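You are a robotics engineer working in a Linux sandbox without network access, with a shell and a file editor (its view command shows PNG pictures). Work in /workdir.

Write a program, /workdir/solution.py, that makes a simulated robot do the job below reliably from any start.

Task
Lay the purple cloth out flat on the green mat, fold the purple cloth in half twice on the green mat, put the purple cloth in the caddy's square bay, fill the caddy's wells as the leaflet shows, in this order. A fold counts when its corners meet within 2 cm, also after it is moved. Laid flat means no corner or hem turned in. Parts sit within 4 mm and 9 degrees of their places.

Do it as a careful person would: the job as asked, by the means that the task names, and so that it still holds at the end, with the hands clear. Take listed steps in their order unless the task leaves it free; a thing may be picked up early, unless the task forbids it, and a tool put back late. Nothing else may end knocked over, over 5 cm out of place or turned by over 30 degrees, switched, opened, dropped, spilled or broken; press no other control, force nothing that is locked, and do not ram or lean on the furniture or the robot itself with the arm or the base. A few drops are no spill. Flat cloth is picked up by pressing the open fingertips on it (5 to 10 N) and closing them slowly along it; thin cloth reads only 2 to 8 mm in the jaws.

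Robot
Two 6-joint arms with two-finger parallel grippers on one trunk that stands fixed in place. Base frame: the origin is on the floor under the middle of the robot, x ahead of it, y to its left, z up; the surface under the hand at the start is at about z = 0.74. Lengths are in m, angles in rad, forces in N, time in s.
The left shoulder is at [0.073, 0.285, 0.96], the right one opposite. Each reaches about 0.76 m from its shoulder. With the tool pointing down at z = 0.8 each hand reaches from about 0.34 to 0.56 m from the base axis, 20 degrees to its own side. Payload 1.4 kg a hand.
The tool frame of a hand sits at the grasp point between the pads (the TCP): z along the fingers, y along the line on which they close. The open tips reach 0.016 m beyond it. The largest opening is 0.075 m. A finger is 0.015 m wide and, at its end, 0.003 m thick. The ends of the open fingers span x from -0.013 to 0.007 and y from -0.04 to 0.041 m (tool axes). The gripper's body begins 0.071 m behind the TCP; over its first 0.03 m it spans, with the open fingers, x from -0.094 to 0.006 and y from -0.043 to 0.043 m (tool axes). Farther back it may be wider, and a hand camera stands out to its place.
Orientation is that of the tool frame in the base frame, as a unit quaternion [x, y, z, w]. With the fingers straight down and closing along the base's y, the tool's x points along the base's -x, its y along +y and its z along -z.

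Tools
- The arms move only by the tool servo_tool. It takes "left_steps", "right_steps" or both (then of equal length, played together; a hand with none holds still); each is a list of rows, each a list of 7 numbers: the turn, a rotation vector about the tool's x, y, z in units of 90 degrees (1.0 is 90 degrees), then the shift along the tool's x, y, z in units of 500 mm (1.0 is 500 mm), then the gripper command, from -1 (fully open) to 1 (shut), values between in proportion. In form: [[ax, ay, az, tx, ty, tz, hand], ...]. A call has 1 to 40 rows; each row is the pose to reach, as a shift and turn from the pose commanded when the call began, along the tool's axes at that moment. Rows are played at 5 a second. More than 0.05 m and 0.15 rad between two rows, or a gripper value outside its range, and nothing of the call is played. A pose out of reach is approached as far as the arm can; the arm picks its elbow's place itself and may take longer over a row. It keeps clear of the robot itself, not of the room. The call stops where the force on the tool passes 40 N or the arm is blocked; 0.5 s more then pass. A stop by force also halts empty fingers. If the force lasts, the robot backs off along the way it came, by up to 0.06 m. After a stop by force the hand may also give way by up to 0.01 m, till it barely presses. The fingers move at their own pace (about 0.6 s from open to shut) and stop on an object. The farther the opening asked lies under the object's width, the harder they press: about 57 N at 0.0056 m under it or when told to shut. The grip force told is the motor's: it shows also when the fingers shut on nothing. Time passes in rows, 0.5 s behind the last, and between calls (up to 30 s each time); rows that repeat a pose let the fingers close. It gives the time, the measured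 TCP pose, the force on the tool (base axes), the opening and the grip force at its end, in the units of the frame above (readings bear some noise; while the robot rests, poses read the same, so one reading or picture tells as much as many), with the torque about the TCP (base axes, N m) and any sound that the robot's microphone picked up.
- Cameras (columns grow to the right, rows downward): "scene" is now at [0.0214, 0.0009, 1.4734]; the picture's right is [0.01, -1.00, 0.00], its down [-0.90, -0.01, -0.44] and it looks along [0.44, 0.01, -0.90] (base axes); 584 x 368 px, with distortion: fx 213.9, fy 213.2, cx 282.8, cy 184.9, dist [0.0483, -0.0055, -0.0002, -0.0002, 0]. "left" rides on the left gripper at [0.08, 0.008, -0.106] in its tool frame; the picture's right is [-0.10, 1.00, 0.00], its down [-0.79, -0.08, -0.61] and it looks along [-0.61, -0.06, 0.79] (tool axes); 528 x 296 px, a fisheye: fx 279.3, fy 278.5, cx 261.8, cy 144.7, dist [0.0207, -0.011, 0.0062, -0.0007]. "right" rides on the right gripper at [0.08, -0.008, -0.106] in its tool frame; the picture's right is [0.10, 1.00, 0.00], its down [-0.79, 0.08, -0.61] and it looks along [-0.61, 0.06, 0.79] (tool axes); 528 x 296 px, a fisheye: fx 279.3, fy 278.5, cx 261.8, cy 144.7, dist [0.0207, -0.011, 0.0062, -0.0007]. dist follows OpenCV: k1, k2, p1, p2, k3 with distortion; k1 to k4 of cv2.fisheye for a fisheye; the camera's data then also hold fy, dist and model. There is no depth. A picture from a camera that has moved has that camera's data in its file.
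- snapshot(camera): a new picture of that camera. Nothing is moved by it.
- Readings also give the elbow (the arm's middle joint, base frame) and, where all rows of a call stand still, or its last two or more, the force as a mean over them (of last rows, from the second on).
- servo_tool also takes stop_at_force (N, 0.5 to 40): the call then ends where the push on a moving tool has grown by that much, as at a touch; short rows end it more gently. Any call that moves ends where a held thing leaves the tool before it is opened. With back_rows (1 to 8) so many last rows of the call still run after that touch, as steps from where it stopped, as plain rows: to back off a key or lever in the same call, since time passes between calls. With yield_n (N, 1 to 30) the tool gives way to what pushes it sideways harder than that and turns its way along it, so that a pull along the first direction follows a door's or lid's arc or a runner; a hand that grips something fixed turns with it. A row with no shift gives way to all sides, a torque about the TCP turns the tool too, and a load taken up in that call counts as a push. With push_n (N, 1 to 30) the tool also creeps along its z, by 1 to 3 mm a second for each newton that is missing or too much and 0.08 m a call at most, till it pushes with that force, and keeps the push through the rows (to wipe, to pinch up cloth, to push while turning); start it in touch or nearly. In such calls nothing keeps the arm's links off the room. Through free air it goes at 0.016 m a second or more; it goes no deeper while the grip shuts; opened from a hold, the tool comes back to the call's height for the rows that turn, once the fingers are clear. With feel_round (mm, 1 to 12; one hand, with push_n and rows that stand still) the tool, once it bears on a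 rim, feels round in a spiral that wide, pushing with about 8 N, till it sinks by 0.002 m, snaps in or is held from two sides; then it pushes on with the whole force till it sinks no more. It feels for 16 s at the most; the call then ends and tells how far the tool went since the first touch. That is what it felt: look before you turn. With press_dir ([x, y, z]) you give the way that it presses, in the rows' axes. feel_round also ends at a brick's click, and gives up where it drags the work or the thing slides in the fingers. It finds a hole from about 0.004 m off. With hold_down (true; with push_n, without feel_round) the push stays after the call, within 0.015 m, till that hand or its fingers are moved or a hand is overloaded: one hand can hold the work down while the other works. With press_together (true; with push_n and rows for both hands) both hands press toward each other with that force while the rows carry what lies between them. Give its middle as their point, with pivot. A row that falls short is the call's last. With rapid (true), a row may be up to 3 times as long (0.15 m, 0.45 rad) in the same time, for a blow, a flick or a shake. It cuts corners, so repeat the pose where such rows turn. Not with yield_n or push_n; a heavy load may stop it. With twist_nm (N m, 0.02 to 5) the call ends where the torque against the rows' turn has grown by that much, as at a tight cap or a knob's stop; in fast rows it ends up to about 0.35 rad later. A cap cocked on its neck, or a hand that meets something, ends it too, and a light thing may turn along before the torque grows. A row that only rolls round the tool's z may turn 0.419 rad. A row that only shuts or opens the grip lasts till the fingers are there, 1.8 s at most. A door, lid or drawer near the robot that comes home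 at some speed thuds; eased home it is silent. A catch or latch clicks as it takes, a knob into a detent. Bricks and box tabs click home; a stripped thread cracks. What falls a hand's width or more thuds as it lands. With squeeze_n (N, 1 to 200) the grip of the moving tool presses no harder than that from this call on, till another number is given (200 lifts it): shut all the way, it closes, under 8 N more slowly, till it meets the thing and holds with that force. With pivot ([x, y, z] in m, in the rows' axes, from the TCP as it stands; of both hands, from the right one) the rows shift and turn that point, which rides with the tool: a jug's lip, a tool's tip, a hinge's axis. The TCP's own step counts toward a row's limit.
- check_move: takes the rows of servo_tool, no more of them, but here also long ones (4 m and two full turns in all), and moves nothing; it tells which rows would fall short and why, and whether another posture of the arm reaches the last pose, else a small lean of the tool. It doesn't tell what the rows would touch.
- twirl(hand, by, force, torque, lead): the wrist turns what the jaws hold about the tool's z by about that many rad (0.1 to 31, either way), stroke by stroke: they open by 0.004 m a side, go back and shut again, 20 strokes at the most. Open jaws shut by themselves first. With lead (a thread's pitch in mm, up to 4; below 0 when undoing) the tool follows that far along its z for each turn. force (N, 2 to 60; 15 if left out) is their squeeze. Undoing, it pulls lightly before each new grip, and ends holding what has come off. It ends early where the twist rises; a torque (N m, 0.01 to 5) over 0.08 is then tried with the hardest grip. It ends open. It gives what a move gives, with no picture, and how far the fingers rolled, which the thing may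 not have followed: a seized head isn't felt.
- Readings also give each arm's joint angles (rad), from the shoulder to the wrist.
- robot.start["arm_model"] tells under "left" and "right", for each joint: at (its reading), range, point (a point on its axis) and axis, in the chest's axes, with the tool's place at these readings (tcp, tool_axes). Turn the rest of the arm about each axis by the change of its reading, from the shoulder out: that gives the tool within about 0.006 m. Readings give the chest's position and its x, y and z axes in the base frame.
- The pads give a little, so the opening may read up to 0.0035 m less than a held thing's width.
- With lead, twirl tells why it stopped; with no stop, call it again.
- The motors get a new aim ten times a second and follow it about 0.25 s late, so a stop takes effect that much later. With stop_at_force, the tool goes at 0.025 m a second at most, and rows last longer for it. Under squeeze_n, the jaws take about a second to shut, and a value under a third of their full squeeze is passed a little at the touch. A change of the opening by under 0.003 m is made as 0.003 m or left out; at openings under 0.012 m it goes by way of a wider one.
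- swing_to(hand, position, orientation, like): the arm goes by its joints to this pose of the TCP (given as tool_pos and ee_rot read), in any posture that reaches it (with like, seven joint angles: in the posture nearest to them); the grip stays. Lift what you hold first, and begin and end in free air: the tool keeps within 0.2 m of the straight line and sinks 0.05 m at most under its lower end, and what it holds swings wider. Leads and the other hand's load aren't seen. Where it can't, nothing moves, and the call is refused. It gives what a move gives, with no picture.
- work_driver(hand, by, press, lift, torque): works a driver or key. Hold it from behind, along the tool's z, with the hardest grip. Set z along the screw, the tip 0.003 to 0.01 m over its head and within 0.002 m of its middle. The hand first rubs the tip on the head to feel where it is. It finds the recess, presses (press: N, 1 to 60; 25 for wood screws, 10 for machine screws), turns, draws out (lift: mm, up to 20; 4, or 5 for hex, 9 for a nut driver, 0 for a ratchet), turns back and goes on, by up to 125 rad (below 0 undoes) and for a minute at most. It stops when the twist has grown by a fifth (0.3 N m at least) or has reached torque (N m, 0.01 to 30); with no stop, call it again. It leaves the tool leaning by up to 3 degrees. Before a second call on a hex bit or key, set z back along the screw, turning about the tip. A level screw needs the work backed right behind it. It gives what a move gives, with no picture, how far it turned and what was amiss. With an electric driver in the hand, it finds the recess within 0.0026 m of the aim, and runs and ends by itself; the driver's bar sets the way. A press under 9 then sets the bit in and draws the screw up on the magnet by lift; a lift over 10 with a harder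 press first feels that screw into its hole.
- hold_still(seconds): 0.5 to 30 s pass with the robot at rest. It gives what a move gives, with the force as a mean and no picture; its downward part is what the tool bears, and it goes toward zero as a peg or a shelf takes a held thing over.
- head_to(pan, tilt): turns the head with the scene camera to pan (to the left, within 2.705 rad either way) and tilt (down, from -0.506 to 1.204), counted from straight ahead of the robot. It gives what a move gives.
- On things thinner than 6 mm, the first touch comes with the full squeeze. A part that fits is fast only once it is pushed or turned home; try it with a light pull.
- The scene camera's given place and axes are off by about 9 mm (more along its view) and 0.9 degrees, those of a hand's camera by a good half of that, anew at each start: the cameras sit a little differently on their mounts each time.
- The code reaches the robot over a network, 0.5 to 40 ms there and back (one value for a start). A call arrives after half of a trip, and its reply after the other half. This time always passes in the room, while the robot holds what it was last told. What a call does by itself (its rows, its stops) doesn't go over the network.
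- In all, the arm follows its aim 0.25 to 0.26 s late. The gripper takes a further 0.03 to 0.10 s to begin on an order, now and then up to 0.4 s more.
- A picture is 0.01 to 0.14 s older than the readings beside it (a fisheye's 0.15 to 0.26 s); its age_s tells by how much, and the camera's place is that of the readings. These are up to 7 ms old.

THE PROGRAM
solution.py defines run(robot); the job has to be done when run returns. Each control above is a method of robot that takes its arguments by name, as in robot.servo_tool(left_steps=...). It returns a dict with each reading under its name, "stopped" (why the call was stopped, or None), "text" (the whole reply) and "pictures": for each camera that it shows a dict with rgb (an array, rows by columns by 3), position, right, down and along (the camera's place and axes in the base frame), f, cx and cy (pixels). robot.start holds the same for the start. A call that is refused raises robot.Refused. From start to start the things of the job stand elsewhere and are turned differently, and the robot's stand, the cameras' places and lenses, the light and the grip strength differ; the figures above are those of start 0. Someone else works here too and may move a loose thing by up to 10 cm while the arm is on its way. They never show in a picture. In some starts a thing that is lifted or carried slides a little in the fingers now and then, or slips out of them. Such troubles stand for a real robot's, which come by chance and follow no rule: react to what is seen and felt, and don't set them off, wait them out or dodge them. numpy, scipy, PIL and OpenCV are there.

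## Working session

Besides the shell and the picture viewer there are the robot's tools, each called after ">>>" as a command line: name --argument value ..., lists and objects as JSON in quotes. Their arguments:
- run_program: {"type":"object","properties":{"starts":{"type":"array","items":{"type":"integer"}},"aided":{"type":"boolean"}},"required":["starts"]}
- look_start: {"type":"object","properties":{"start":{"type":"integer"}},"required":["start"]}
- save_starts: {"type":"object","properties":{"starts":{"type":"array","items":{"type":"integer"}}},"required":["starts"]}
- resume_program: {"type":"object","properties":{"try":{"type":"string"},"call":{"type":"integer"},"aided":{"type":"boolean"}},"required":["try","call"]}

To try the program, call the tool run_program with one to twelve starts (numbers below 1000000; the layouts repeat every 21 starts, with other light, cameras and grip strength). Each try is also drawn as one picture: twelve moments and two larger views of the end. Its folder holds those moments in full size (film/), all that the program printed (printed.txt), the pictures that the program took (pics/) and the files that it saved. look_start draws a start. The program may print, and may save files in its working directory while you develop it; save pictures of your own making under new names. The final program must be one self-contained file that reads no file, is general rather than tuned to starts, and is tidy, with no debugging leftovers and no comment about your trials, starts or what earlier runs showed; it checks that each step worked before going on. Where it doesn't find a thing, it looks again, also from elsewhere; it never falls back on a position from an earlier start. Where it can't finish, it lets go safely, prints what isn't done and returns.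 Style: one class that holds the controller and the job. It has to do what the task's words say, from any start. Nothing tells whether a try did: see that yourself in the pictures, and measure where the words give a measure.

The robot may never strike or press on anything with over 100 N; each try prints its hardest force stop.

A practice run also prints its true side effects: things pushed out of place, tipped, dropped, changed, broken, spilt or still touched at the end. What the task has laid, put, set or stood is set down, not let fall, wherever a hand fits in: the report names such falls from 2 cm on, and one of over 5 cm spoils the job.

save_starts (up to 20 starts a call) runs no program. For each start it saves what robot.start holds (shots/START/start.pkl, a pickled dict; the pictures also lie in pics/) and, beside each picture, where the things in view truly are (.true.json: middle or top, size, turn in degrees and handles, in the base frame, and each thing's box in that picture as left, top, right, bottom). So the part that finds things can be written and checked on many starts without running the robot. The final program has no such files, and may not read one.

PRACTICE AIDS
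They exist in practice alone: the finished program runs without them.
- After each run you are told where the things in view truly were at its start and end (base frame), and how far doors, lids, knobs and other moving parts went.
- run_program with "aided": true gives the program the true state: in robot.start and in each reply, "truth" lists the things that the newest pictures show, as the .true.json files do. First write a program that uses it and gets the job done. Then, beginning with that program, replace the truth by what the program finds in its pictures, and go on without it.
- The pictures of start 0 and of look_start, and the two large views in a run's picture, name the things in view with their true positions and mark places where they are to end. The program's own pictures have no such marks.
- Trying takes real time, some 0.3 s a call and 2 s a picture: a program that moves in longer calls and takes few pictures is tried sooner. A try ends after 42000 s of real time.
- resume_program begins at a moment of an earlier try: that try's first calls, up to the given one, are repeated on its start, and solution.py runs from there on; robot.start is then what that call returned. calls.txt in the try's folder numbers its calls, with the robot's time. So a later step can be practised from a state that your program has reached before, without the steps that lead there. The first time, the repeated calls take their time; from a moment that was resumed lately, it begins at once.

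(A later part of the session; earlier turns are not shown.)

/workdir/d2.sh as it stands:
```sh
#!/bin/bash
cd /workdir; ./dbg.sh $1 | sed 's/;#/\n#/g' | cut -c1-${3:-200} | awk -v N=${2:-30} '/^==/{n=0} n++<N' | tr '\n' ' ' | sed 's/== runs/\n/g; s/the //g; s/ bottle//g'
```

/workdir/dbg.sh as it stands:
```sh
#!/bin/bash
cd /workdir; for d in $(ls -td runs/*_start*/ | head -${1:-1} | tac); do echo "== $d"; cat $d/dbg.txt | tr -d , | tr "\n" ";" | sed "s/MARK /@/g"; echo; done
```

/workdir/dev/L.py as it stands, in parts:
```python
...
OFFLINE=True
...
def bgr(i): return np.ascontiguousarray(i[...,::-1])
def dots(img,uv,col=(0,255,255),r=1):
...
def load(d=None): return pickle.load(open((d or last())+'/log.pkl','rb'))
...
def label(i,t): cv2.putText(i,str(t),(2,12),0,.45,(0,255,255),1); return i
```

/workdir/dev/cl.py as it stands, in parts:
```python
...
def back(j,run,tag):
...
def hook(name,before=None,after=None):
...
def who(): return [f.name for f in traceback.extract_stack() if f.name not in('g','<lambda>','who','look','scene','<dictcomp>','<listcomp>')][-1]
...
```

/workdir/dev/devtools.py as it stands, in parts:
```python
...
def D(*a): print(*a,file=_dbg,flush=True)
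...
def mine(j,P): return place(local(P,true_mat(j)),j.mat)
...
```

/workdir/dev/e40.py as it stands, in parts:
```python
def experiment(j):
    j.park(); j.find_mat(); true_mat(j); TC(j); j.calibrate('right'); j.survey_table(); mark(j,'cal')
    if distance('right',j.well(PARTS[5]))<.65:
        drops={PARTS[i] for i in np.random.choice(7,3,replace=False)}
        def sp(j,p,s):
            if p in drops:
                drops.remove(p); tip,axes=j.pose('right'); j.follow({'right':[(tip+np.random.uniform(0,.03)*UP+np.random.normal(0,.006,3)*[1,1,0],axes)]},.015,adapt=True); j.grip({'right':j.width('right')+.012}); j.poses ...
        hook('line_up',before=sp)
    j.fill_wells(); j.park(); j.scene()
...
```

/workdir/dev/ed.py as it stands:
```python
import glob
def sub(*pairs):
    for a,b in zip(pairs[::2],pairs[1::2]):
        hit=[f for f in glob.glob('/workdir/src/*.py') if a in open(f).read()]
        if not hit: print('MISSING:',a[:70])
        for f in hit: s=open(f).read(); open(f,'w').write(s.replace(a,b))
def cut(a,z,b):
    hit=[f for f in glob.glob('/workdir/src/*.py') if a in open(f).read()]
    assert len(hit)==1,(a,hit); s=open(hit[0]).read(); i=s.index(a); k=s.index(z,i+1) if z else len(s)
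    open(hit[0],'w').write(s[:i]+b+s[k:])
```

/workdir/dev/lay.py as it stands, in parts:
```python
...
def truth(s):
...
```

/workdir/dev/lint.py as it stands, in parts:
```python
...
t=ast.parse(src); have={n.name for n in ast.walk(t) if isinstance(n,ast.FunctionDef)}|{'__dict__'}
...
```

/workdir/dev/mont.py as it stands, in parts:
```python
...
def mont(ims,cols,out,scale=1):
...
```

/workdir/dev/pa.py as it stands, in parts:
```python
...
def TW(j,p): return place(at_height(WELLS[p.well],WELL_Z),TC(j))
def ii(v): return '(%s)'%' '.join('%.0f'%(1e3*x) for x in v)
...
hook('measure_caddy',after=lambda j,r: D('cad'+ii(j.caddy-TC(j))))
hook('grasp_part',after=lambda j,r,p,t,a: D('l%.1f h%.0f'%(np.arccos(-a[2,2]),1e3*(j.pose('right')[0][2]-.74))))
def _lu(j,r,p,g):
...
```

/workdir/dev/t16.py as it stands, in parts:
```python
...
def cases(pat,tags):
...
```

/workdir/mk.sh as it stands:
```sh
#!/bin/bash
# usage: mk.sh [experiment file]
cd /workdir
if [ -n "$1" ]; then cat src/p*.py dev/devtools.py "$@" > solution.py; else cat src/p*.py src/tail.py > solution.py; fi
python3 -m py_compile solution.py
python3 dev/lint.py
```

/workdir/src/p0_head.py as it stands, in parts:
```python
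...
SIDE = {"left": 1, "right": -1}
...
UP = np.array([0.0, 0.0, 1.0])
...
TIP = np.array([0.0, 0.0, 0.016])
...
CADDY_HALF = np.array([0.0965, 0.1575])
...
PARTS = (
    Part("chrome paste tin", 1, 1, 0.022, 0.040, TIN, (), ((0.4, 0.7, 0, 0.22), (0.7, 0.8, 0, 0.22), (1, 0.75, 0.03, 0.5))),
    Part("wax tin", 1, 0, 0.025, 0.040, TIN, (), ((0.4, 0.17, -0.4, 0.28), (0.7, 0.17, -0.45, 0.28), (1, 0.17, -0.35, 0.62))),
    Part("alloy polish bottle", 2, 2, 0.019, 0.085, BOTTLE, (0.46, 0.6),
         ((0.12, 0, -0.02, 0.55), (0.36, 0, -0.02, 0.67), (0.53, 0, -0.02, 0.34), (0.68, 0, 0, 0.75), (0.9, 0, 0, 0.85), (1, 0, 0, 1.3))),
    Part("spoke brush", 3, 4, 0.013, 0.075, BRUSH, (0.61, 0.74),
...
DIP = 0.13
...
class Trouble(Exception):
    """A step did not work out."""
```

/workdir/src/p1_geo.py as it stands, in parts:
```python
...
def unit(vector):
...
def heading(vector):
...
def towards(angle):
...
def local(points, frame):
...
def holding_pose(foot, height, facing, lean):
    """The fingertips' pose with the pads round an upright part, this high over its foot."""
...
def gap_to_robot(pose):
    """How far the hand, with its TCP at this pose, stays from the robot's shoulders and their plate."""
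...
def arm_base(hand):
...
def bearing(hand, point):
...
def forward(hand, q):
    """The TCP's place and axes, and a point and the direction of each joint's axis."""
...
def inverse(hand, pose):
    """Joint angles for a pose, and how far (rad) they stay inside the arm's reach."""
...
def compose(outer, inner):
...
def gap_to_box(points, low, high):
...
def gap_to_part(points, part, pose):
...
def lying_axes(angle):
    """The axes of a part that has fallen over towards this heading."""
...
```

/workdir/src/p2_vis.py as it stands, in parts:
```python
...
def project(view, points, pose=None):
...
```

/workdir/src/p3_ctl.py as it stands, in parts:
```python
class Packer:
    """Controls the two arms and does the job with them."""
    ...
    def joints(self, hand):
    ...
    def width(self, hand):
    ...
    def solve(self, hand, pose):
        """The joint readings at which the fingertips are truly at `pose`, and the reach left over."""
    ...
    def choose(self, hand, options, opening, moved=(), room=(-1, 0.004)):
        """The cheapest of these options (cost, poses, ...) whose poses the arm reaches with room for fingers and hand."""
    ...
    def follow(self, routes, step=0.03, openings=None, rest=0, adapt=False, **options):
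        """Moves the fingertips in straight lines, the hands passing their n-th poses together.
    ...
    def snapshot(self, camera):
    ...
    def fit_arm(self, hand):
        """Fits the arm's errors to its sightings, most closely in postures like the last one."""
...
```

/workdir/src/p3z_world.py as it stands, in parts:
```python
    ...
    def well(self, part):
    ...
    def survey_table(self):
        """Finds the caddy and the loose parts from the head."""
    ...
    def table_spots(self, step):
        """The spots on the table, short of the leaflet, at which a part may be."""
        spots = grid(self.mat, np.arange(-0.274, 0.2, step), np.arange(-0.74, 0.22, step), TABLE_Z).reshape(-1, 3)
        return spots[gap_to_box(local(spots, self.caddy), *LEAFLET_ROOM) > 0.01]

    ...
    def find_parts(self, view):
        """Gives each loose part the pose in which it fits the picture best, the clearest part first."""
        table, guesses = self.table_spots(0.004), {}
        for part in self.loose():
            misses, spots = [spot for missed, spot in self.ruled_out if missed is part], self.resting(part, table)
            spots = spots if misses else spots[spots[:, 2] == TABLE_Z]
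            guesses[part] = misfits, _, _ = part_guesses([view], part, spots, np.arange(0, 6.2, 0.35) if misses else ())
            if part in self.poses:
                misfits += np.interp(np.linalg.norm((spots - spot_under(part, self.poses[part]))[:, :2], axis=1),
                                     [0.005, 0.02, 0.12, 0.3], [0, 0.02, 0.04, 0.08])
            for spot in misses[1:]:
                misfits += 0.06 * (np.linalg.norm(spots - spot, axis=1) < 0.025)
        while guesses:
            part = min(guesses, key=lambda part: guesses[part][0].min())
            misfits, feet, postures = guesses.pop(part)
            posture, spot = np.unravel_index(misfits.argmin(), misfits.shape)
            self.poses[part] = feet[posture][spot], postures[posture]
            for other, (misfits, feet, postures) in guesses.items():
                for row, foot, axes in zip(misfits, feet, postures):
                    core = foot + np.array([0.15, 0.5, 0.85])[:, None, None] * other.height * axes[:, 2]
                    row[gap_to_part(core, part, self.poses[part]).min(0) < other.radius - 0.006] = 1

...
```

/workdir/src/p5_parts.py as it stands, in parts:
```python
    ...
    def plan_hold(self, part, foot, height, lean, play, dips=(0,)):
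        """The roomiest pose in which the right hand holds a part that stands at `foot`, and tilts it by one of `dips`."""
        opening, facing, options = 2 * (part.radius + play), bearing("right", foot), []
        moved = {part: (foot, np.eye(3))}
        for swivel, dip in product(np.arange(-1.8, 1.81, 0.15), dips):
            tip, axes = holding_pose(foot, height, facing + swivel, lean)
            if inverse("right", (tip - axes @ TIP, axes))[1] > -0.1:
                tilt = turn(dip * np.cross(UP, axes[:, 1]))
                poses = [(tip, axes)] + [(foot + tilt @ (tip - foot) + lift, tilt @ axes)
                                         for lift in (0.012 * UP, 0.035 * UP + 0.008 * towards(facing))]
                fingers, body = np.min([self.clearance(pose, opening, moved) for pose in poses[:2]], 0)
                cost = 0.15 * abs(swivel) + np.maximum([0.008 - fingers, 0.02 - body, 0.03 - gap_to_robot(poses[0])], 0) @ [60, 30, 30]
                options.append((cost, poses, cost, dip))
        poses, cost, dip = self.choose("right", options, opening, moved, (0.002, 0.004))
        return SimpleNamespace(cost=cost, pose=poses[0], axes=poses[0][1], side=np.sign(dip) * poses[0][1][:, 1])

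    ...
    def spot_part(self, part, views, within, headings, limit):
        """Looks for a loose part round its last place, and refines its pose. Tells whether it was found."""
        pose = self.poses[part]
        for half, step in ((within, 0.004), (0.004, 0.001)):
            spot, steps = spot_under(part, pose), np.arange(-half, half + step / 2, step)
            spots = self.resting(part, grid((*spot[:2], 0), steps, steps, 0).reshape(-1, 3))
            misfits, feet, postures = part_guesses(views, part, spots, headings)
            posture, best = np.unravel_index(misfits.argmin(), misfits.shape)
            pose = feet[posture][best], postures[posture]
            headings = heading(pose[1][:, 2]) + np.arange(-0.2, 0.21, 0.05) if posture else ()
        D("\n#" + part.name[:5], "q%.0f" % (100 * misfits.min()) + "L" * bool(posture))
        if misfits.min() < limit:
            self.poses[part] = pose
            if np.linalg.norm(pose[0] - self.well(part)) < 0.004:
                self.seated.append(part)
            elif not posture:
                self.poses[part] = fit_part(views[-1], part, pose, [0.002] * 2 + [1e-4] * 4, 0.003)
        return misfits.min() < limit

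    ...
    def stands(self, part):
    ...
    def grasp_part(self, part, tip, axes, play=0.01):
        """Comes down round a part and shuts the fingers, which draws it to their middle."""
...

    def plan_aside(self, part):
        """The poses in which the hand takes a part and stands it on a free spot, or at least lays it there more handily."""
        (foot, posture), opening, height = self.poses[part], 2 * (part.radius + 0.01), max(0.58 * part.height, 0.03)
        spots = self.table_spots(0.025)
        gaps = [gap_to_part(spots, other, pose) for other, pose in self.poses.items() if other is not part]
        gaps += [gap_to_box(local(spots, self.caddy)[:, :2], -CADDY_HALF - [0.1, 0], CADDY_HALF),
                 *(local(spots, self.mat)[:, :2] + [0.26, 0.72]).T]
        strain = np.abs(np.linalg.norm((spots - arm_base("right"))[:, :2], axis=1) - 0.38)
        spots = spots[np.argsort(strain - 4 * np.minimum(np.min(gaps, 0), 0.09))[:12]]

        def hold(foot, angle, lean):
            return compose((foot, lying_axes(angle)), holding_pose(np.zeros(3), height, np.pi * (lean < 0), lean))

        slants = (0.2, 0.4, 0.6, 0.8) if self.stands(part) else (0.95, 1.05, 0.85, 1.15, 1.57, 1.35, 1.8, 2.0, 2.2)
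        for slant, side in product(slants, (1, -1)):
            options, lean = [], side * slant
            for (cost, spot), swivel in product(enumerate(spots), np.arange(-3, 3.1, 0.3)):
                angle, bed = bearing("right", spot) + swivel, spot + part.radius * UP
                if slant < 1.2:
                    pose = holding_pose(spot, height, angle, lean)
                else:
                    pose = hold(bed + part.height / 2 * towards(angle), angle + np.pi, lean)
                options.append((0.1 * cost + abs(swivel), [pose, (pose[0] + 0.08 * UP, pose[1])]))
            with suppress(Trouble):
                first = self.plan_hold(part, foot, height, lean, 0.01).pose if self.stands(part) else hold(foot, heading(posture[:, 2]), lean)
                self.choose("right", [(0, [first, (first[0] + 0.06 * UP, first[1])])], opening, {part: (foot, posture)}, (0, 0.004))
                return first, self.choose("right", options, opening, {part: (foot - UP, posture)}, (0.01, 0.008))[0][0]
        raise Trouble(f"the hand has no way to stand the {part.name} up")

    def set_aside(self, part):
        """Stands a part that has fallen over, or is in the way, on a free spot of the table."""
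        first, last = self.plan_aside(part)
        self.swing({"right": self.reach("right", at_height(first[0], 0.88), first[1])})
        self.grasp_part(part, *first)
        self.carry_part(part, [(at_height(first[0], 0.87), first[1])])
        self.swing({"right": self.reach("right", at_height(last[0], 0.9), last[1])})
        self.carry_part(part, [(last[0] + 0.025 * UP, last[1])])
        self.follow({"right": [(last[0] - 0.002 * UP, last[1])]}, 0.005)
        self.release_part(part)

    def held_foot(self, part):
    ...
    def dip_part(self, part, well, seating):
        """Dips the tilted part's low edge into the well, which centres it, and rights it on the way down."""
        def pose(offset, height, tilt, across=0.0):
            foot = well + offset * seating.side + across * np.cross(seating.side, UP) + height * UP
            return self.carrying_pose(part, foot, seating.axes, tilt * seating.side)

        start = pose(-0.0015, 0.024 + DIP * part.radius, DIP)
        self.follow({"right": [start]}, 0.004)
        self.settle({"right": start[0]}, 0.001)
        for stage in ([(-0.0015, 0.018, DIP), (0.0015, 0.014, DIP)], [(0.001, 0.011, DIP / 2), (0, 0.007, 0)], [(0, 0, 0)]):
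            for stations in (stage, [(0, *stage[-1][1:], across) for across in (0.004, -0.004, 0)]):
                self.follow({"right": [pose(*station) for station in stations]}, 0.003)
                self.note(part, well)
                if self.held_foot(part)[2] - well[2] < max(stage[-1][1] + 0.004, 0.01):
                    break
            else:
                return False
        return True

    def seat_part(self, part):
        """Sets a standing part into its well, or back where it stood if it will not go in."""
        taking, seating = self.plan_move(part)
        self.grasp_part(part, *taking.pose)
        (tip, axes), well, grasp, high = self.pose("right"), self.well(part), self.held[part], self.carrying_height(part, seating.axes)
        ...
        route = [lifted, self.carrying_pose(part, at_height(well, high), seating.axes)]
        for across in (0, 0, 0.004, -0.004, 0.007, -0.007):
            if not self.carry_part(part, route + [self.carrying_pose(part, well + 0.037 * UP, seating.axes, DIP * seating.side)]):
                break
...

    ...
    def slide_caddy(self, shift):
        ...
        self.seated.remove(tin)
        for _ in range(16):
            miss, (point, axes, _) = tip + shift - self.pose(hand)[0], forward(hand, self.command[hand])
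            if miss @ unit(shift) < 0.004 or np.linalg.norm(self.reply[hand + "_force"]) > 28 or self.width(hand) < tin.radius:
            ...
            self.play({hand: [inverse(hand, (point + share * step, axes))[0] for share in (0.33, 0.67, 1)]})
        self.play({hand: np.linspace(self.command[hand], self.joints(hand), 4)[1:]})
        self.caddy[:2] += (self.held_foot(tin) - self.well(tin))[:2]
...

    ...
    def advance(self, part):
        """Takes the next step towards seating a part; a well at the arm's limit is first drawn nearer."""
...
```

```bash
cd /workdir && ./d2.sh 3 28
```

```text
/075_start20/ cad(0 1 -0);@cal 26 t 39; #wax t q13;l0.4 h23;n86(1 -1);7;3;-1; #wax t q38;OK; #chrom q17;l0.7 h24;n74(-1 1);15;4;-0; #chrom q32;OK; #slide (-24 -4);cad(0 1 -1);EXC TypeError('<lambda>() takes 5 positional arguments but 6 were given') ['experiment:1949' 'fill_wells:1824' 'advance:1802' 'slide_caddy:1773'];@end 99 t 143; 
/075_start19/ cad(-1 0 5);@cal 26 t 42; #wax t q42; #wax t q31;l0.7 h25;n96(0 -1);7;2;-0; #wax t q31;OK; #spoke q30;aside;l0.2 h33;MOVED spoke (-177 161) 0; #visor q24;aside;l0.4 h42;MOVED visor (-337 389) 0; #slide (-55 -40);cad(-2 -0 3);EXC TypeError('<lambda>() takes 5 positional arguments but 6 were given') ['experiment:1949' 'fill_wells:1824' 'advance:1802' 'slide_caddy:1773'];@end 118 t 188; 
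/075_start8/ cad(-1 -0 4);@cal 26 t 43; #wax t q15;l0.2 h24;n79(-0 -0);9;4;-0; #wax t q40;OK; #chrom q19;l0.2 h24;n64(-1 -1);8;5;-0; #chrom q35;OK; #alloy q62; #alloy q38;l0.0 h23;n43(-3 0);23;23;n55(-1 -0);19;20;n47(-0 -1);21;21;n50(-1 -1);21;19;n50(-3 -0);19;20;n52(-1 -0);19;17;18;18;cad(-1 -0 4);alloy polish did not go into its well;MOVED alloy #alloy q60; #alloy q35;l0.1 h40;n45(-4 -1);21;20;n49(-3 -1);20;18;n48(-3 -1);19;12;-2;-2; #alloy q35;OK; #touch q40; #touch q38;l0.0 h24;DROP;MOVED touch (199 -97) 90;WRONG touch (-67 -42) L; #touch q48L;aside;hand has no way to stand touch-up paint up;WRONG touch (-67 -42) L; #touch q48L;aside;hand has no way to stand touch-up paint up;WRONG touch (-67 -42) L; #spoke q21;l0.2 h24;DROP;MOVED spoke (70 57) 91;WRONG spoke (3 -3) L;MOVED touch (22 6) 67;WRONG touch (23 -46) L; #spoke q19L;aside;hand has no way to stand spoke brush up;WRONG spoke (3 -3) L;WRONG touch (23 -46) L; #spoke q18L;aside;hand has no way to stand spoke brush up;WRONG spoke (3 -3) L;WRONG touch (23 -46) L; #touch q43L;aside;hand has no way to stand touch-up paint up;WRONG spoke (3 -3) L;WRONG touch (2 -0) L; #touch q35L;aside;hand has no way to stand touch-up paint up;WRONG spoke (3 -3) L;WRONG touch (2 -0) L; #touch q35L;aside;hand has no way to stand touch-up paint up;WRONG spoke (3 -3) L;WRONG touch (2 -0) L; #spoke q19L;aside;hand has no way to stand spoke brush up;WRONG spoke (3 -3) L;WRONG touch (2 -0) L; #spoke q19L;aside;hand has no way to stand spoke brush up;WRONG spoke (3 -3) L;WRONG touch (2 -0) L; #spoke q19L;aside;hand has no way to stand spoke brush up;WRONG spoke (3 -3) L;WRONG touch (2 -0) L; #touch q37L;aside;hand has no way to stand touch-up paint up;WRONG spoke (3 -3) L;WRONG touch (2 -0) L; #touch q35L;aside;hand has no way to stand touch-up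 paint up;WRONG spoke (3 -3) L;WRONG touch (2 -0) L; #touch q36L;aside;hand has no way to stand touch-up paint up;WRONG spoke (3 -3) L;WRONG touch (2 -0) L; #spoke q19L;aside;hand has no way to stand spoke brush up;WRONG spoke (3 -3) L;WRONG touch (2 -0) L; 
```

```bash
cd /workdir/dev && sed -i "s/after=lambda j,r,p,t,a: D('l/after=lambda j,r,p,t,a,*x: D('l/" pa.py && python3 t32.py 075s8:XLalloy:1 075s8:XLalloy:6 && python3 - <<'E'
from lay import *
a=cv2.imread('/workdir/view/a.png'); L=load('/workdir/runs/075_start8')
e=[e for e in L if e.get('tag','').startswith('inspect')][-1]; b=bgr(e['pic']['rgb'])[::-1,::-1][:,100:430]
b=cv2.resize((255*(b/255)**.6).astype(np.uint8),None,fx=a.shape[0]/296,fy=a.shape[0]/296); cv2.imwrite('/workdir/view/a.png',cv2.resize(np.hstack([a[:,:1040],b[:a.shape[0]]]),None,fx=.7,fy=.7,interpolation=cv2.INTER_AREA))
print([[ (t['tilt'],t['foot_top_z'][0]) for t in e['truth'] if 'alloy' in t['name']] for e in L if e.get('tag','')=='XLalloy'])
E
```

```text
[[(7, 0.781)], [(8, 0.772)], [(8, 0.773)], [(9, 0.772)], [(8, 0.778)], [(8, 0.775)], [(7, 0.772)], [(8, 0.768)], [(7, 0.769)]]
```

View /workdir/view/a.png

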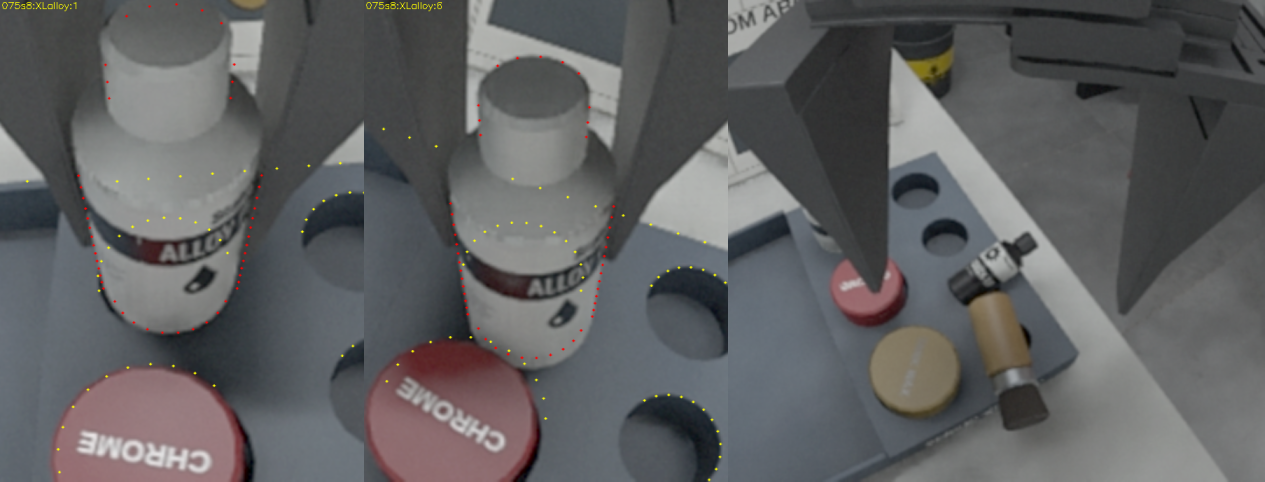

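```bash
cd /workdir/dev && cat > x.py <<'E'
from ed import *
sub('''            if inverse("right", (tip - axes @ TIP, axes))[1] > -0.1:
''','''            q, margin = self.solve("right", (tip, axes))
            if margin > 0.1:
''','''                cost = 0.15 * abs(swivel) + np.maximum([0.008 - fingers, 0.02 - body, 0.03 - gap_to_robot(poses[0])], 0) @ [60, 30, 30]''',
'''                lacks = np.maximum([abs(swivel), 0.008 - fingers, 0.02 - body, 0.03 - gap_to_robot(poses[0]), 1.0 - q[2]], 0)
                cost = lacks @ [0.15, 60, 30, 30, 2]''')
cut('    def plan_aside','    def set_aside','''    def free_spots(self, part):
        """The spots on the table that leave most room round a part and are handy for the right arm."""
        spots = self.table_spots(0.025)
        gaps = [gap_to_part(spots, other, pose) for other, pose in self.poses.items() if other is not part]
        gaps += [gap_to_box(local(spots, self.caddy)[:, :2], -CADDY_HALF - [0.1, 0], CADDY_HALF),
                 *(local(spots, self.mat)[:, :2] + [0.26, 0.72]).T]
        strain = np.abs(np.linalg.norm((spots - arm_base("right"))[:, :2], axis=1) - 0.38)
        return spots[np.argsort(strain - 4 * np.minimum(np.min(gaps, 0), 0.09))[:12]]

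    def plan_aside(self, part):
        """The poses in which the hand takes a part and stands it on a free spot, or at least lays it there more handily."""
        (foot, posture), spots = self.poses[part], self.free_spots(part)
        slants = (0.2, 0.4, 0.6, 0.8) if self.stands(part) else (0.95, 1.05, 0.85, 1.15, 1.57, 1.35, 1.8, 2.0, 2.2)
        for play, share, slant, side in product((0.01, 0.004), (0.58, 0.85, 0.3), slants, (1, -1)):
            options, lean, opening, height = [], side * slant, 2 * (part.radius + play), max(share * part.height, 0.026)
            sideways = holding_pose(np.zeros(3), height, np.pi * (lean < 0), lean)
            with suppress(Trouble):
                first = (self.plan_hold(part, foot, height, lean, play).pose if self.stands(part) else
                         compose((foot + 0.002 * UP, lying_axes(heading(posture[:, 2]))), sideways))
                self.choose("right", [(0, [first, (first[0] + 0.06 * UP, first[1])])], opening, {part: (foot, posture)}, (0, 0.004))
                for (cost, spot), swivel in product(enumerate(spots), np.arange(-3, 3.1, 0.3)):
                    angle = bearing("right", spot) + swivel
                    bed = spot + part.radius * UP + part.height / 2 * towards(angle), lying_axes(angle + np.pi)
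                    pose = holding_pose(spot, height, angle, lean) if slant < 1.2 else compose(bed, sideways)
                    options.append((0.1 * cost + abs(swivel), [pose, (pose[0] + 0.08 * UP, pose[1])]))
                return first, self.choose("right", options, opening, {part: (foot - UP, posture)}, (0.01, 0.008))[0][0], play
        raise Trouble(f"the hand has no way to set the {part.name} aside")

''')
sub('first, last = self.plan_aside(part)','first, last, play = self.plan_aside(part)','self.grasp_part(part, *first)','self.grasp_part(part, *first, play)')
E
python3 x.py; sed -i 's/choice(7,3,/choice(7,2,/' e40.py; cd ..; ./mk.sh dev/cl.py dev/pa.py dev/e40.py
```

```text
(no output)
```

>>> run_program --starts '[19,20,8]' --aided true

```text
start 19: the program ran to its end; ended at 777 s after 536 calls; force stops 0; side effects: none; picture: runs/076_start19/film.png
truly, at the start (base frame, m): purple cloth middle [0.477, 0.059, 0.749], its own corners [[0.584, 0.065, 0.762], [0.306, -0.009, 0.766], [0.357, 0.016, 0.748], [0.594, 0.184, 0.743]], 43% lying open; green mat top [0.352, 0.326, 0.741], turned -55.0 degrees; caddy's square bay top [0.651, -0.049, 0.745], turned -55.0 degrees; wax tin middle [0.549, -0.165, 0.76], turned -64.0 degrees; chrome paste tin middle [0.569, -0.356, 0.76], turned 127.0 degrees; alloy polish bottle middle [0.506, -0.255, 0.782], turned -2.0 degrees; touch-up paint bottle middle [0.423, -0.13, 0.77], turned 67.0 degrees; visor spray bottle middle [0.578, -0.227, 0.785], turned 84.0 degrees; saddle soap bottle middle [0.474, -0.201, 0.78], turned 53.0 degrees; spoke brush middle [0.474, -0.079, 0.777], turned 132.0 degrees
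truly, at the end (base frame, m):

start 20: the program ran to its end; ended at 625 s after 456 calls; force stops 0; side effects: none; picture: runs/076_start20/film.png
truly, at the start (base frame, m): purple cloth middle [0.516, -0.191, 0.749], its own corners [[0.617, -0.229, 0.762], [0.333, -0.183, 0.766], [0.389, -0.181, 0.748], [0.674, -0.124, 0.743]], 43% lying open; green mat top [0.511, 0.104, 0.741], turned -79.0 degrees; caddy's square bay top [0.631, -0.36, 0.745], turned -79.0 degrees; wax tin middle [0.493, -0.434, 0.76], turned -71.0 degrees; chrome paste tin middle [0.487, -0.528, 0.76], turned -114.0 degrees; alloy polish bottle middle [0.471, -0.35, 0.782], turned 72.0 degrees; touch-up paint bottle middle [0.429, -0.458, 0.77], turned 133.0 degrees; visor spray bottle middle [0.402, -0.535, 0.785], turned 51.0 degrees; saddle soap bottle middle [0.359, -0.311, 0.78], turned 93.0 degrees; spoke brush middle [0.479, -0.604, 0.777], turned 114.0 degrees
truly, at the end (base frame, m):

start 8: the program ran to its end; ended at 630 s after 353 calls; force stops 0; side effects: pk spoke brush on the floor; picture: runs/076_start8/film.png
truly, at the start (base frame, m): purple cloth middle [0.429, 0.107, 0.749], its own corners [[0.517, 0.046, 0.762], [0.253, 0.159, 0.766], [0.308, 0.148, 0.748], [0.598, 0.133, 0.743]], 43% lying open; green mat top [0.495, 0.394, 0.741], turned -93.0 degrees; caddy's square bay top [0.5, -0.085, 0.745], turned -93.0 degrees; wax tin middle [0.306, -0.125, 0.76], turned 164.0 degrees; chrome paste tin middle [0.352, -0.001, 0.76], turned 111.0 degrees; alloy polish bottle middle [0.244, -0.031, 0.782], turned 36.0 degrees; touch-up paint bottle middle [0.243, -0.194, 0.77], turned -21.0 degrees; visor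 spray bottle middle [0.348, -0.193, 0.785], turned 21.0 degrees; saddle soap bottle middle [0.261, -0.256, 0.78], turned -136.0 degrees; spoke brush middle [0.338, -0.313, 0.777], turned -81.0 degrees; caddy middle [0.496, -0.146, 0.755], turned -93.0 degrees
truly, at the end (base frame, m):
```

```bash
cd /workdir && ./d2.sh 3 28
```

```text
/076_start20/ cad(-1 2 2);@cal 26 t 39; #wax t q11;l0.5 h24;!40 7r held thing left too;wax tin slipped out of fingers;MOVED wax t (-1 18) 0; #wax t q13;l0.5 h24;n56(0 0);11;3;-0; #wax t q35;OK; #chrom q13;l0.7 h25;n77(-2 0);13;4;-1; #chrom q32;OK; #slide (-24 -4);cad(-2 3 2);l0.5 h34;cad(-1 1 7); #wax t q30;OK;CADDY (-16 -2) -3deg; #alloy q22;l0.8 h45;n65(1 1);8;2;-1; #alloy q46;OK; #touch q19;l0.5 h24;n87(-0 1);14;6;-2; #touch q38;OK; #spoke q12;l0.7 h36;n53(0 1);18;7;-1; #spoke q30;OK; #visor q21;l0.9 h49;n28(1 2);12;4;0; #visor q47;OK; #slide (-46 -6);cad(-2 3 7);l0.4 h35;cad(-2 2 -0); #wax t q27;OK;CADDY (-29 -3) -2deg; #saddl q26;l0.9 h69;n29(-0 1);9;1;1; #saddl q49;OK; #slide (25 6);cad(-2 2 2);l0.4 h35;cad(-2 3 1); #wax t q42;OK; #slide (24 6);cad(-2 3 1);l0.4 h34;cad(-1 1 3); #wax t q43;OK; #slide (22 7);cad(-1 2 2);l0.4 h32;cad(-2 3 1); #wax t q39;OK;@end 450 t 618; 
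/076_start8/ cad(-1 -1 5);@cal 26 t 42; #wax t q14;l0.2 h24;n83(0 -0);11;6;-1; #wax t q40;OK; #chrom q19;l0.2 h26;n64(1 -1);12;5;-0; #chrom q33;OK; #alloy q61; #alloy q48;l0.1 h41;n48(-2 -1);20;19;n48(-3 -1);18;17;14;15;n46(-0 0);17;15;6;-4; #alloy q36;OK; #touch q36;l0.0 h24;n34(-2 1);17;15;15;n34(-2 0);16;14;14;n38(-2 1);16;14F8;14;n31(-2 0);16;14;14;n33(-1 0);16;14;14;n35(-2 0);16;14F9;14;cad(-0 -0 6);touch-up paint did not go into its wel #touch q34;l0.0 h24;n35(-2 1);17;16F9;16;n34(-5 2);14;12;13;n33(-1 1);12;4;-1; #touch q37;OK; #spoke q18;l0.2 h23;DROP;MOVED spoke (209 -48) 90;WRONG spoke (-114 141) L; #spoke q59;spoke brush is not where it was seen;WRONG spoke (-114 141) L; #spoke q58L;spoke brush is not where it was seen;WRONG spoke (-133 158) L; #spoke q59L;spoke brush is not where it was seen;WRONG spoke (-108 169) L; #spoke q51L;aside;l0.6 h36;WRONG spoke (-322 673) L; #spoke q74L;spoke brush is not where it was seen;WRONG spoke (-108 169) L; #spoke q58L;spoke brush is not where it was seen;WRONG spoke (-108 169) L; #spoke q58L;spoke brush is not where it was seen;WRONG spoke (-133 162) L; #spoke q59L;spoke brush is not where it was seen;WRONG spoke (-133 162) L; #spoke q60L;spoke brush is not where it was seen;WRONG spoke (-114 141) L; #spoke q59;spoke brush is not where it was seen;WRONG spoke (-108 169) L; #spoke q55L;aside;hand has no way to set spoke brush aside;WRONG spoke (-146 135) L;EXC Trouble('spoke brush could not be put into its well') ['experiment:1950' 'fill_wells:1822'];@end 347 
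/076_start19/ cad(-1 -0 3);@cal 26 t 42; #wax t q51; #wax t q36;l0.8 h26;n69(-6 0);19;14;16;7;2; #wax t q34;OK; #spoke q29;aside;l0.2 h33;MOVED spoke (-177 161) 0; #visor q23;aside;l0.4 h41;MOVED visor (-341 387) 0; #slide (-55 -40);cad(-3 -0 -1);l0.8 h35;cad(-1 -1 12); #wax t q33;OK;WRONG alloy (-68 1) U;MOVED saddl (-11 -24) 0;CADDY (-57 3) -4deg; #chrom q15;l0.7 h27;n66(-2 -1);13;5;2; #chrom q33;OK;WRONG alloy (-68 1) U; #slide (-30 -19);cad(-2 0 10);l0.5 h34;cad(-2 -1 -6); #wax t q25;OK;WRONG alloy (-68 1) U;CADDY (-21 -3) -3deg; #alloy q64; #alloy q44;l0.9 h75;n23(10 -1);19;19;n27(9 3);18;18;15;15;n24(11 3);19;19;n23(9 3);1;-2;-2; #alloy q40;OK; #touch q25;l0.5 h24;n60(-3 -1);14;7;-0; #touch q33;OK; #spoke q24;l0.6 h36;n49(-5 -1);14;14;13;n44(-4 1);16;5;2; #spoke q31;OK; #visor q38;l0.8 h46;n35(-6 -2);18;11;1; #visor q43;OK; #slide (-34 -18);cad(-3 1 -4);l0.4 h34;cad(-2 0 0); #wax t q25;OK;CADDY (-24 -1) -2deg; #saddl q32;l0.9 h70;n24(-4 -0);18;12;5;2; #saddl q50;OK; #slide (70 45);cad(-2 1 3);l0.6 h33;cad(-2 0 4); #wax t q52;OK; 
```

```bash
cd /workdir/dev && python3 - <<'E'
from lay import *
L=load('/workdir/runs/076_start8'); print([(e['n'],e.get('tag','')[:7]) for e in L if 110<e['n']<150])
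print([[ (t['tilt'],t['foot_top_z'][0],round(e['part'][0][2],3)) for t in e['truth'] if 'touch' in t['name']] for e in L if e.get('tag','')=='XLtouch'])
A=np.load('/workdir/runs/076_start20/lag.npy'); A=A[A[:,0]==-1]
for r in A[-22:-11]: print(int(r[1]),np.round(forward('right',r[2:8])[0]*1e3).astype(int),np.round(r[17:20]*1e3).astype(int),r[14:17].round())
E
python3 t32.py 076s8:XLtouch:0 076s8:XLtouch:1; python3 -c "
import cv2; a=cv2.imread('/workdir/view/a.png'); cv2.imwrite('/workdir/view/a.png',cv2.resize(a[100:,:1040],None,fx=.7,fy=.7))"
```

```text
[(118, 'XLalloy'), (130, 'check_w'), (133, 'XS'), (136, 'inspect'), (147, 'XLtouch')]
[[(7, 0.783, np.float64(0.782))], [(7, 0.784, np.float64(0.784))], [(7, 0.783, np.float64(0.783))], [(7, 0.784, np.float64(0.783))], [(7, 0.782, np.float64(0.781))], [(7, 0.785, np.float64(0.784))], [(7, 0.782, np.float64(0.782))], [(7, 0.782, np.float64(0.78))], [(7, 0.786, np.float64(0.786))]]
3 [ 605 -489  784] [ 556 -500  791] [-17.   2.   6.]
3 [ 614 -484  782] [ 558 -500  791] [-11.  -1.   7.]
3 [ 616 -477  779] [ 558 -499  791] [-9. -3.  6.]
3 [ 619 -471  776] [ 559 -498  791] [-8. -4.  8.]
3 [ 620 -466  772] [ 559 -497  791] [-8. -3. 12.]
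3 [ 622 -462  769] [ 559 -497  791] [-8. -4. 10.]
3 [ 623 -458  766] [ 560 -496  791] [-6. -6. 13.]
3 [ 624 -455  763] [ 560 -496  790] [-10.  -5.  12.]
3 [ 625 -452  760] [ 560 -495  790] [-8. -6. 14.]
3 [ 626 -450  757] [ 560 -494  790] [-8. -6. 15.]
3 [ 627 -448  754] [ 560 -494  790] [-7. -6. 17.]
```

View /workdir/view/a.png

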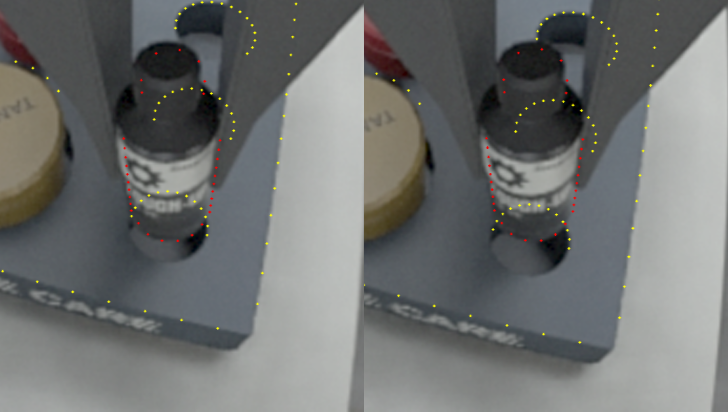

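```bash
cd /workdir/dev && cat > e41.py <<'E'
def experiment(j):
    back(j,'076_start8','end'); j.seated=list(PARTS[:3]); j.command={h:j.joints(h) for h in SIDE}; j.adrift=set(SIDE); j.pan=None; j.poses={p:f for p,f in j.poses.items() if p in j.seated}
    j.sightings['right']=j.sightings['right'][:22]; j.fit_arm('right')
    def note(j,p,well):
        j.snapshot('right'); t=j.robot.truth[p.name]; f,R=compose(j.pose('right'),j.held[p]); F=mine(j,t['centre'])-p.height/2*R[:,2]
        D(ii(f-well)+'T'+ii(F-TW(j,p))+'%d'%t['tilt'])
    Packer.note=note
    def dp(j,p,w,s): D('\n#side',ii(s.side[:2]/100)); note(j,p,w); j.w=w
    hook('dip_part',before=dp)
    hook('settle',after=lambda j,*a: who()=='dip_part' and note(j,PARTS[4],j.w))
    j.survey_table(); j.advance(PARTS[4])
E
cd ..; ./mk.sh dev/cl.py dev/pa.py dev/e41.py
```

```text
(no output)
```

>>> resume_program --try "076_start8" --call 133 --aided true

```text
start 8: the program ran to its end; ended at 289 s after 71 calls; force stops 0; side effects: none; picture: runs/077_start8/film.png
truly, at the start (base frame, m): purple cloth middle [0.429, 0.107, 0.749], its own corners [[0.517, 0.046, 0.762], [0.253, 0.159, 0.766], [0.308, 0.148, 0.748], [0.598, 0.133, 0.743]], 43% lying open; green mat top [0.495, 0.394, 0.741], turned -93.0 degrees; caddy's square bay top [0.5, -0.085, 0.745], turned -93.0 degrees; wax tin middle [0.306, -0.125, 0.76], turned 164.0 degrees; chrome paste tin middle [0.352, -0.001, 0.76], turned 111.0 degrees; alloy polish bottle middle [0.244, -0.031, 0.782], turned 36.0 degrees; touch-up paint bottle middle [0.243, -0.194, 0.77], turned -21.0 degrees; visor spray bottle middle [0.348, -0.193, 0.785], turned 21.0 degrees; saddle soap bottle middle [0.261, -0.256, 0.78], turned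 -136.0 degrees; spoke brush middle [0.338, -0.313, 0.777], turned -81.0 degrees; caddy middle [0.496, -0.146, 0.755], turned -93.0 degrees
truly, at the end (base frame, m):
```

```bash
cd /workdir && ./d2.sh 1 28
```

```text
/077_start8/  #touch q33;l0.0 h24;n34(-2 0); #side (-1 10);(-2 -1 36)T(-3 -1 38)7;(-1 -2 25)T(-3 -1 27)7;(-1 -1 16)T(-3 -1 20)8;(-1 -2 15)T(-2 -1 19)1;(-1 -2 15)T(-2 -1 19)0;n37(-2 0); #side (-1 10);(-0 1 36)T(-2 1 38)8;(-2 -1 25)T(-2 -0 27)8;(-3 0 15)T(-4 -0 20)8;(-2 -1 14)T(-4 -0 19)1;(-2 -1 14)T(-4 -0 19)1;n33(-1 0); #side (-1 10);(-5 -1 36)T(-2 -0 38)8;(0 -1 25)T(2 2 28)7;(-4 0 11)T(-1 1 15)8;(-4 -1 5)T(-2 2 9)0;(-1 -0 0)T(1 1 4)0; #touch q38;OK;@end 64 t 278; 
```

```bash
cd /workdir/dev && python3 - <<'E'
from lay import *
for s,a,b in((20,-28,-21),(19,-28,-10)):
  A=np.load('/workdir/runs/076_start%d/lag.npy'%s); A=A[A[:,0]==-1]
  for r in A[a:b:1+(s==19)]: print(int(r[1]),np.round(forward('right',r[2:8])[0]*1e3).astype(int),np.round(r[17:20]*1e3).astype(int),r[14:17].round(),(r[2:8]-r[8:14]).round(2)[1:4],round(r[10],2))
E
```

```text
1 [ 543 -505  780] [ 542 -503  785] [-3.  2. -1.] [ 0.03 -0.03  0.01] 1.23
1 [ 547 -505  784] [ 547 -504  789] [-4.  2. -0.] [ 0.02 -0.03  0.02] 1.19
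1 [ 547 -505  784] [ 547 -504  788] [-2.  0. -0.] [ 0.02 -0.02  0.01] 1.18
3 [ 561 -500  785] [ 551 -503  788] [-7.  1.  1.] [ 0.02 -0.03 -0.02] 1.09
3 [ 576 -496  786] [ 553 -502  790] [-8.  1.  3.] [ 0.03 -0.04 -0.06] 0.98
3 [ 590 -492  785] [ 554 -501  790] [-7. -0.  3.] [ 0.04 -0.04 -0.11] 0.82
3 [ 605 -489  784] [ 556 -500  791] [-17.   2.   6.] [ 0.05 -0.06 -0.14] 0.62
2 [ 567 -237  865] [ 568 -238  874] [1. 1. 2.] [ 0.02  0.01 -0.01] 1.48
5 [ 564 -237  798] [ 566 -237  808] [-1. -1.  1.] [ 0.02  0.01 -0.02] 1.6
1 [ 572 -238  807] [ 571 -238  812] [-4. -1.  1.] [ 0.02 -0.02  0.01] 1.56
3 [ 565 -237  775] [ 566 -237  784] [ 0. -0.  1.] [ 0.02  0.01 -0.02] 1.63
1 [ 572 -236  781] [ 571 -237  786] [-3. -1.  1.] [ 0.02 -0.02  0.01] 1.6
3 [ 584 -228  780] [ 576 -236  787] [-5. -2.  4.] [ 0.03 -0.02 -0.03] 1.52
3 [ 609 -211  778] [ 579 -233  789] [-16.  -5.  11.] [ 0.06 -0.03 -0.15] 1.33
3 [ 634 -194  773] [ 582 -231  791] [-20.  -7.  15.] [ 0.08 -0.03 -0.27] 1.1
3 [ 659 -177  768] [ 587 -230  792] [-20.  -7.  17.] [ 0.1  -0.04 -0.37] 0.79
```

```bash
cd /workdir/dev && tail -22 ../runs/076_start19/dbg.txt | tr '\n' ' '; python3 - <<'E'
from lay import *
L=load('/workdir/runs/076_start19'); o=[]
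for e in L:
    t=[(t['top'][:2],t['yaw']) for t in e['truth'] or [] if 'bay' in t['name']]
    if t and t[0] not in o: o.append(t[0])
print(o)
A=np.load('/workdir/runs/076_start19/lag.npy'); A=A[A[:,0]==-1]; k=np.argmax(A[:,14]>9)
for r in A[k-1:k+10:2]: print(int(r[1]),np.round(forward('right',r[2:8])[0]*1e3).astype(int),np.round(r[17:20]*1e3).astype(int),r[14:17].round(),(r[2:8]-r[8:14]).round(2)[1:4],round(r[10],2))
E
```

```text
l0.6 h33 cad(-2 0 4)  #wax t q52 OK  #slide (69 44) cad(-2 -0 3) l0.6 h35 cad(-2 0 4)  #wax t q52 OK  #slide (68 44) cad(-2 2 3) l0.6 h34 cad(-2 1 7)  #wax t q36 OK MARK end 530 t 771 [([0.651, -0.049], -55.0), ([0.606, -0.077], -59.0), ([0.592, -0.089], -62.0), ([0.573, -0.1], -64.0), ([0.574, -0.099], -64.0), ([0.637, -0.072], -61.0)]
```

```bash
cd /workdir/dev && cat > x.py <<'E'
from ed import *
cut('        for _ in range(16):\n            miss, (point','        self.play({hand: np.linspace(self.command','''        for _ in range(18):
            left = (tip + shift - self.pose(hand)[0]) @ unit(shift)
            if left < 0.004 or np.linalg.norm(self.reply[hand + "_force"]) > 28 or self.width(hand) < tin.radius:
                break
            goal = tip + shift - max(left - 0.015, 0) * unit(shift) + 0.003 * UP
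            self.play({hand: self.command[hand] + np.outer([0.3, 0.6, 0.9], self.solve(hand, (goal, axes))[0] - self.joints(hand))})
''')
cut('        for stage in ([(-0.0015, 0.018','    def seat_part','''        spirals = [[(radius * np.sin(angle) * 0.7, radius * np.cos(angle)) for angle in np.arange(0, 7, 1.05)] + [(0, 0)]
                   for radius in (0.005, 0.009)]
        for stage, enough in (([(-0.0015, 0.018, DIP), (0.0015, 0.014, DIP), (0.001, 0.009, DIP)], 0.0125),
                              ([(0, 0.005, 0), (0, -0.001, 0)], 0.007)):
            for stations in [stage] + [[(offset, *stage[-1][1:], across) for offset, across in spiral] for spiral in spirals]:
                self.follow({"right": [pose(*station) for station in stations]}, 0.003 if stations is stage else 0.005)
                self.note(part, well)
                if self.held_foot(part)[2] - well[2] < enough:
                    break
            else:
                return False
        return True

''')
sub('for across in (0, 0, 0.004, -0.004, 0.007, -0.007):','for across in (0, 0.004, -0.004, 0):','np.arange(-0.74, 0.22, step)','np.arange(-0.76, 0.22, step)',
'''        while guesses:
            part = min(guesses, key=lambda part: guesses[part][0].min())
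            misfits, feet, postures = guesses.pop(part)
            posture, spot = np.unravel_index(misfits.argmin(), misfits.shape)
            self.poses[part] = feet[posture][spot], postures[posture]
''','''        for part in self.seated + [None] * len(guesses):
            if part is None:
                part = min(guesses, key=lambda part: guesses[part][0].min())
                misfits, feet, postures = guesses.pop(part)
                posture, spot = np.unravel_index(misfits.argmin(), misfits.shape)
                self.poses[part] = feet[posture][spot], postures[posture]
''','''        if misfits.min() < limit:
            self.poses[part] = pose
''','''        found = misfits.min() < limit - 0.06 * bool(posture)
        if found:
            self.poses[part] = pose
''','return misfits.min() < limit','return found')
E
python3 x.py; cat t16.py t14.py; cat L.py | head -40
```

```text
from lay import *
def cases(pat,tags):
  for d in sorted(glob.glob('/workdir/runs/'+pat)):
    s=int(d.split('start')[1])%21
    try: tm=matof(s)
    except Exception: tm=matof(s+21)
    try: L=load(d)
    except Exception: continue
    for e in L:
        if e['cam']!='scene' and any(t in e.get('tag','') for t in tags):
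            c=[t for t in e['truth'] or [] if t['name']=='purple cloth']
            if c: yield d[-12:].strip('s/'),e,place(local(c[0]['own_corners'],tm),e['mat'])
if __name__=='__main__':
  ims=[]
  for d,e,T in list(cases('05[89]*',['XW']))[:7]+list(cases('060*',['XW']))[:2]:
    P=T[3] if '058' in d else T[0]; v=vw(e); c=project(v,P)
    i=cv2.resize(cv2.getRectSubPix(bgr(v.rgb),(130,90),(c[0],c[1]+10))[::-1,::-1],None,fx=4,fy=4,interpolation=cv2.INTER_CUBIC)
    i=np.clip(i*1.6,0,255).astype(np.uint8)
    dots(i,(np.array([64.5,44.5])-(project(v,T)-c-[0,10])+.5)*4,r=3); ims.append(label(i,d))
  mont(ims,3,'/workdir/view/a.png',1)
from lay import *
ims=[]
for d in sorted(glob.glob('/workdir/runs/'+sys.argv[1]+'_*')):
    L=load(d); H=[e for e in L if e.get('tag')=='Xheld']
    def crop(e,half=.14):
        c=[t for t in e['truth'] if t['name']=='purple cloth'][0]['centre']; v=vw(e); a=np.linspace(half,-half,296)
        return bgr(sample(v.rgb,project(v,grid((*c[:2],e['mat'][2]),a,a,.755))))
    def get(t,k=-1):
        E=[e for e in L if e.get('tag','').startswith(t)]
        if not E: return np.zeros((296,296,3),np.uint8)
        return crop(E[k],.19 if t=='Xf1' else .14) if E[k]['cam']=='scene' else np.ascontiguousarray(bgr(E[k]['pic']['rgb'])[::-1,::-1][:,64:464])
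    ims.append(label(np.hstack([get(t) for t in sys.argv[3:]]),d[-7:]))
mont(ims,1+(len(sys.argv)<7),'/workdir/view/a.png',float(sys.argv[2]))
import glob,json,sys,os
OFFLINE=True
exec(compile(''.join(open(f).read() for f in sorted(glob.glob('/workdir/src/p*.py'))+['/workdir/dev/devtools.py']),'SRC','exec'))
sys.path.insert(0,'/workdir/dev')
from mont import mont
def bgr(i): return np.ascontiguousarray(i[...,::-1])
def dots(img,uv,col=(0,255,255),r=1):
    for u in np.reshape(uv,(-1,2)):
        if np.abs(u).max()<4000: cv2.circle(img,(int(u[0]*16),int(u[1]*16)),int(r*10),col,-1,cv2.LINE_AA,4)
    return img
def last(n=0): return sorted(glob.glob('/workdir/runs/*_start*'),key=os.path.getmtime)[-1-n]
def load(d=None): return pickle.load(open((d or last())+'/log.pkl','rb'))
def vw(e):
    v=make_view(e['pic']); v.pose=e.get('pose',v.pose)
    if 'hidden' in e: v.hidden=e['hidden'].astype(np.float32)
    return v
def label(i,t): cv2.putText(i,str(t),(2,12),0,.45,(0,255,255),1); return i
```

```bash
cd /workdir/dev && cat > t47.py <<'E'
from t16 import *
C=list(cases(sys.argv[1],sys.argv[2].split(','))); print(len(C)); ims=[]
for d,e,T in C[int(sys.argv[3])::int(sys.argv[4])][:int(sys.argv[5])]:
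    k=int(e['tag'][2]); P=T[[0,3]].mean(0) if k==0 else T[[1,2]].mean(0); v=vw(e); c=project(v,P)
    i=cv2.resize(cv2.getRectSubPix(bgr(v.rgb),(120,84),(c[0],c[1]+18))[::-1,::-1],None,fx=3,fy=3,interpolation=cv2.INTER_CUBIC)
    i=np.clip(i*1.5,0,255).astype(np.uint8)
    for t,col in zip(T,((0,0,255),(0,255,0),(255,255,0),(0,255,255))): dots(i,(np.array([59.5,41.5])-(project(v,t)-c-[0,18])+.5)*3,col,r=3)
    ims.append(label(i,d[1:3]+d[-2:]+e['tag']))
mont(ims,4,'/workdir/view/a.png',1)
E
python3 t47.py '06[14]*' XC3 0 2 12
```

```text
12
```

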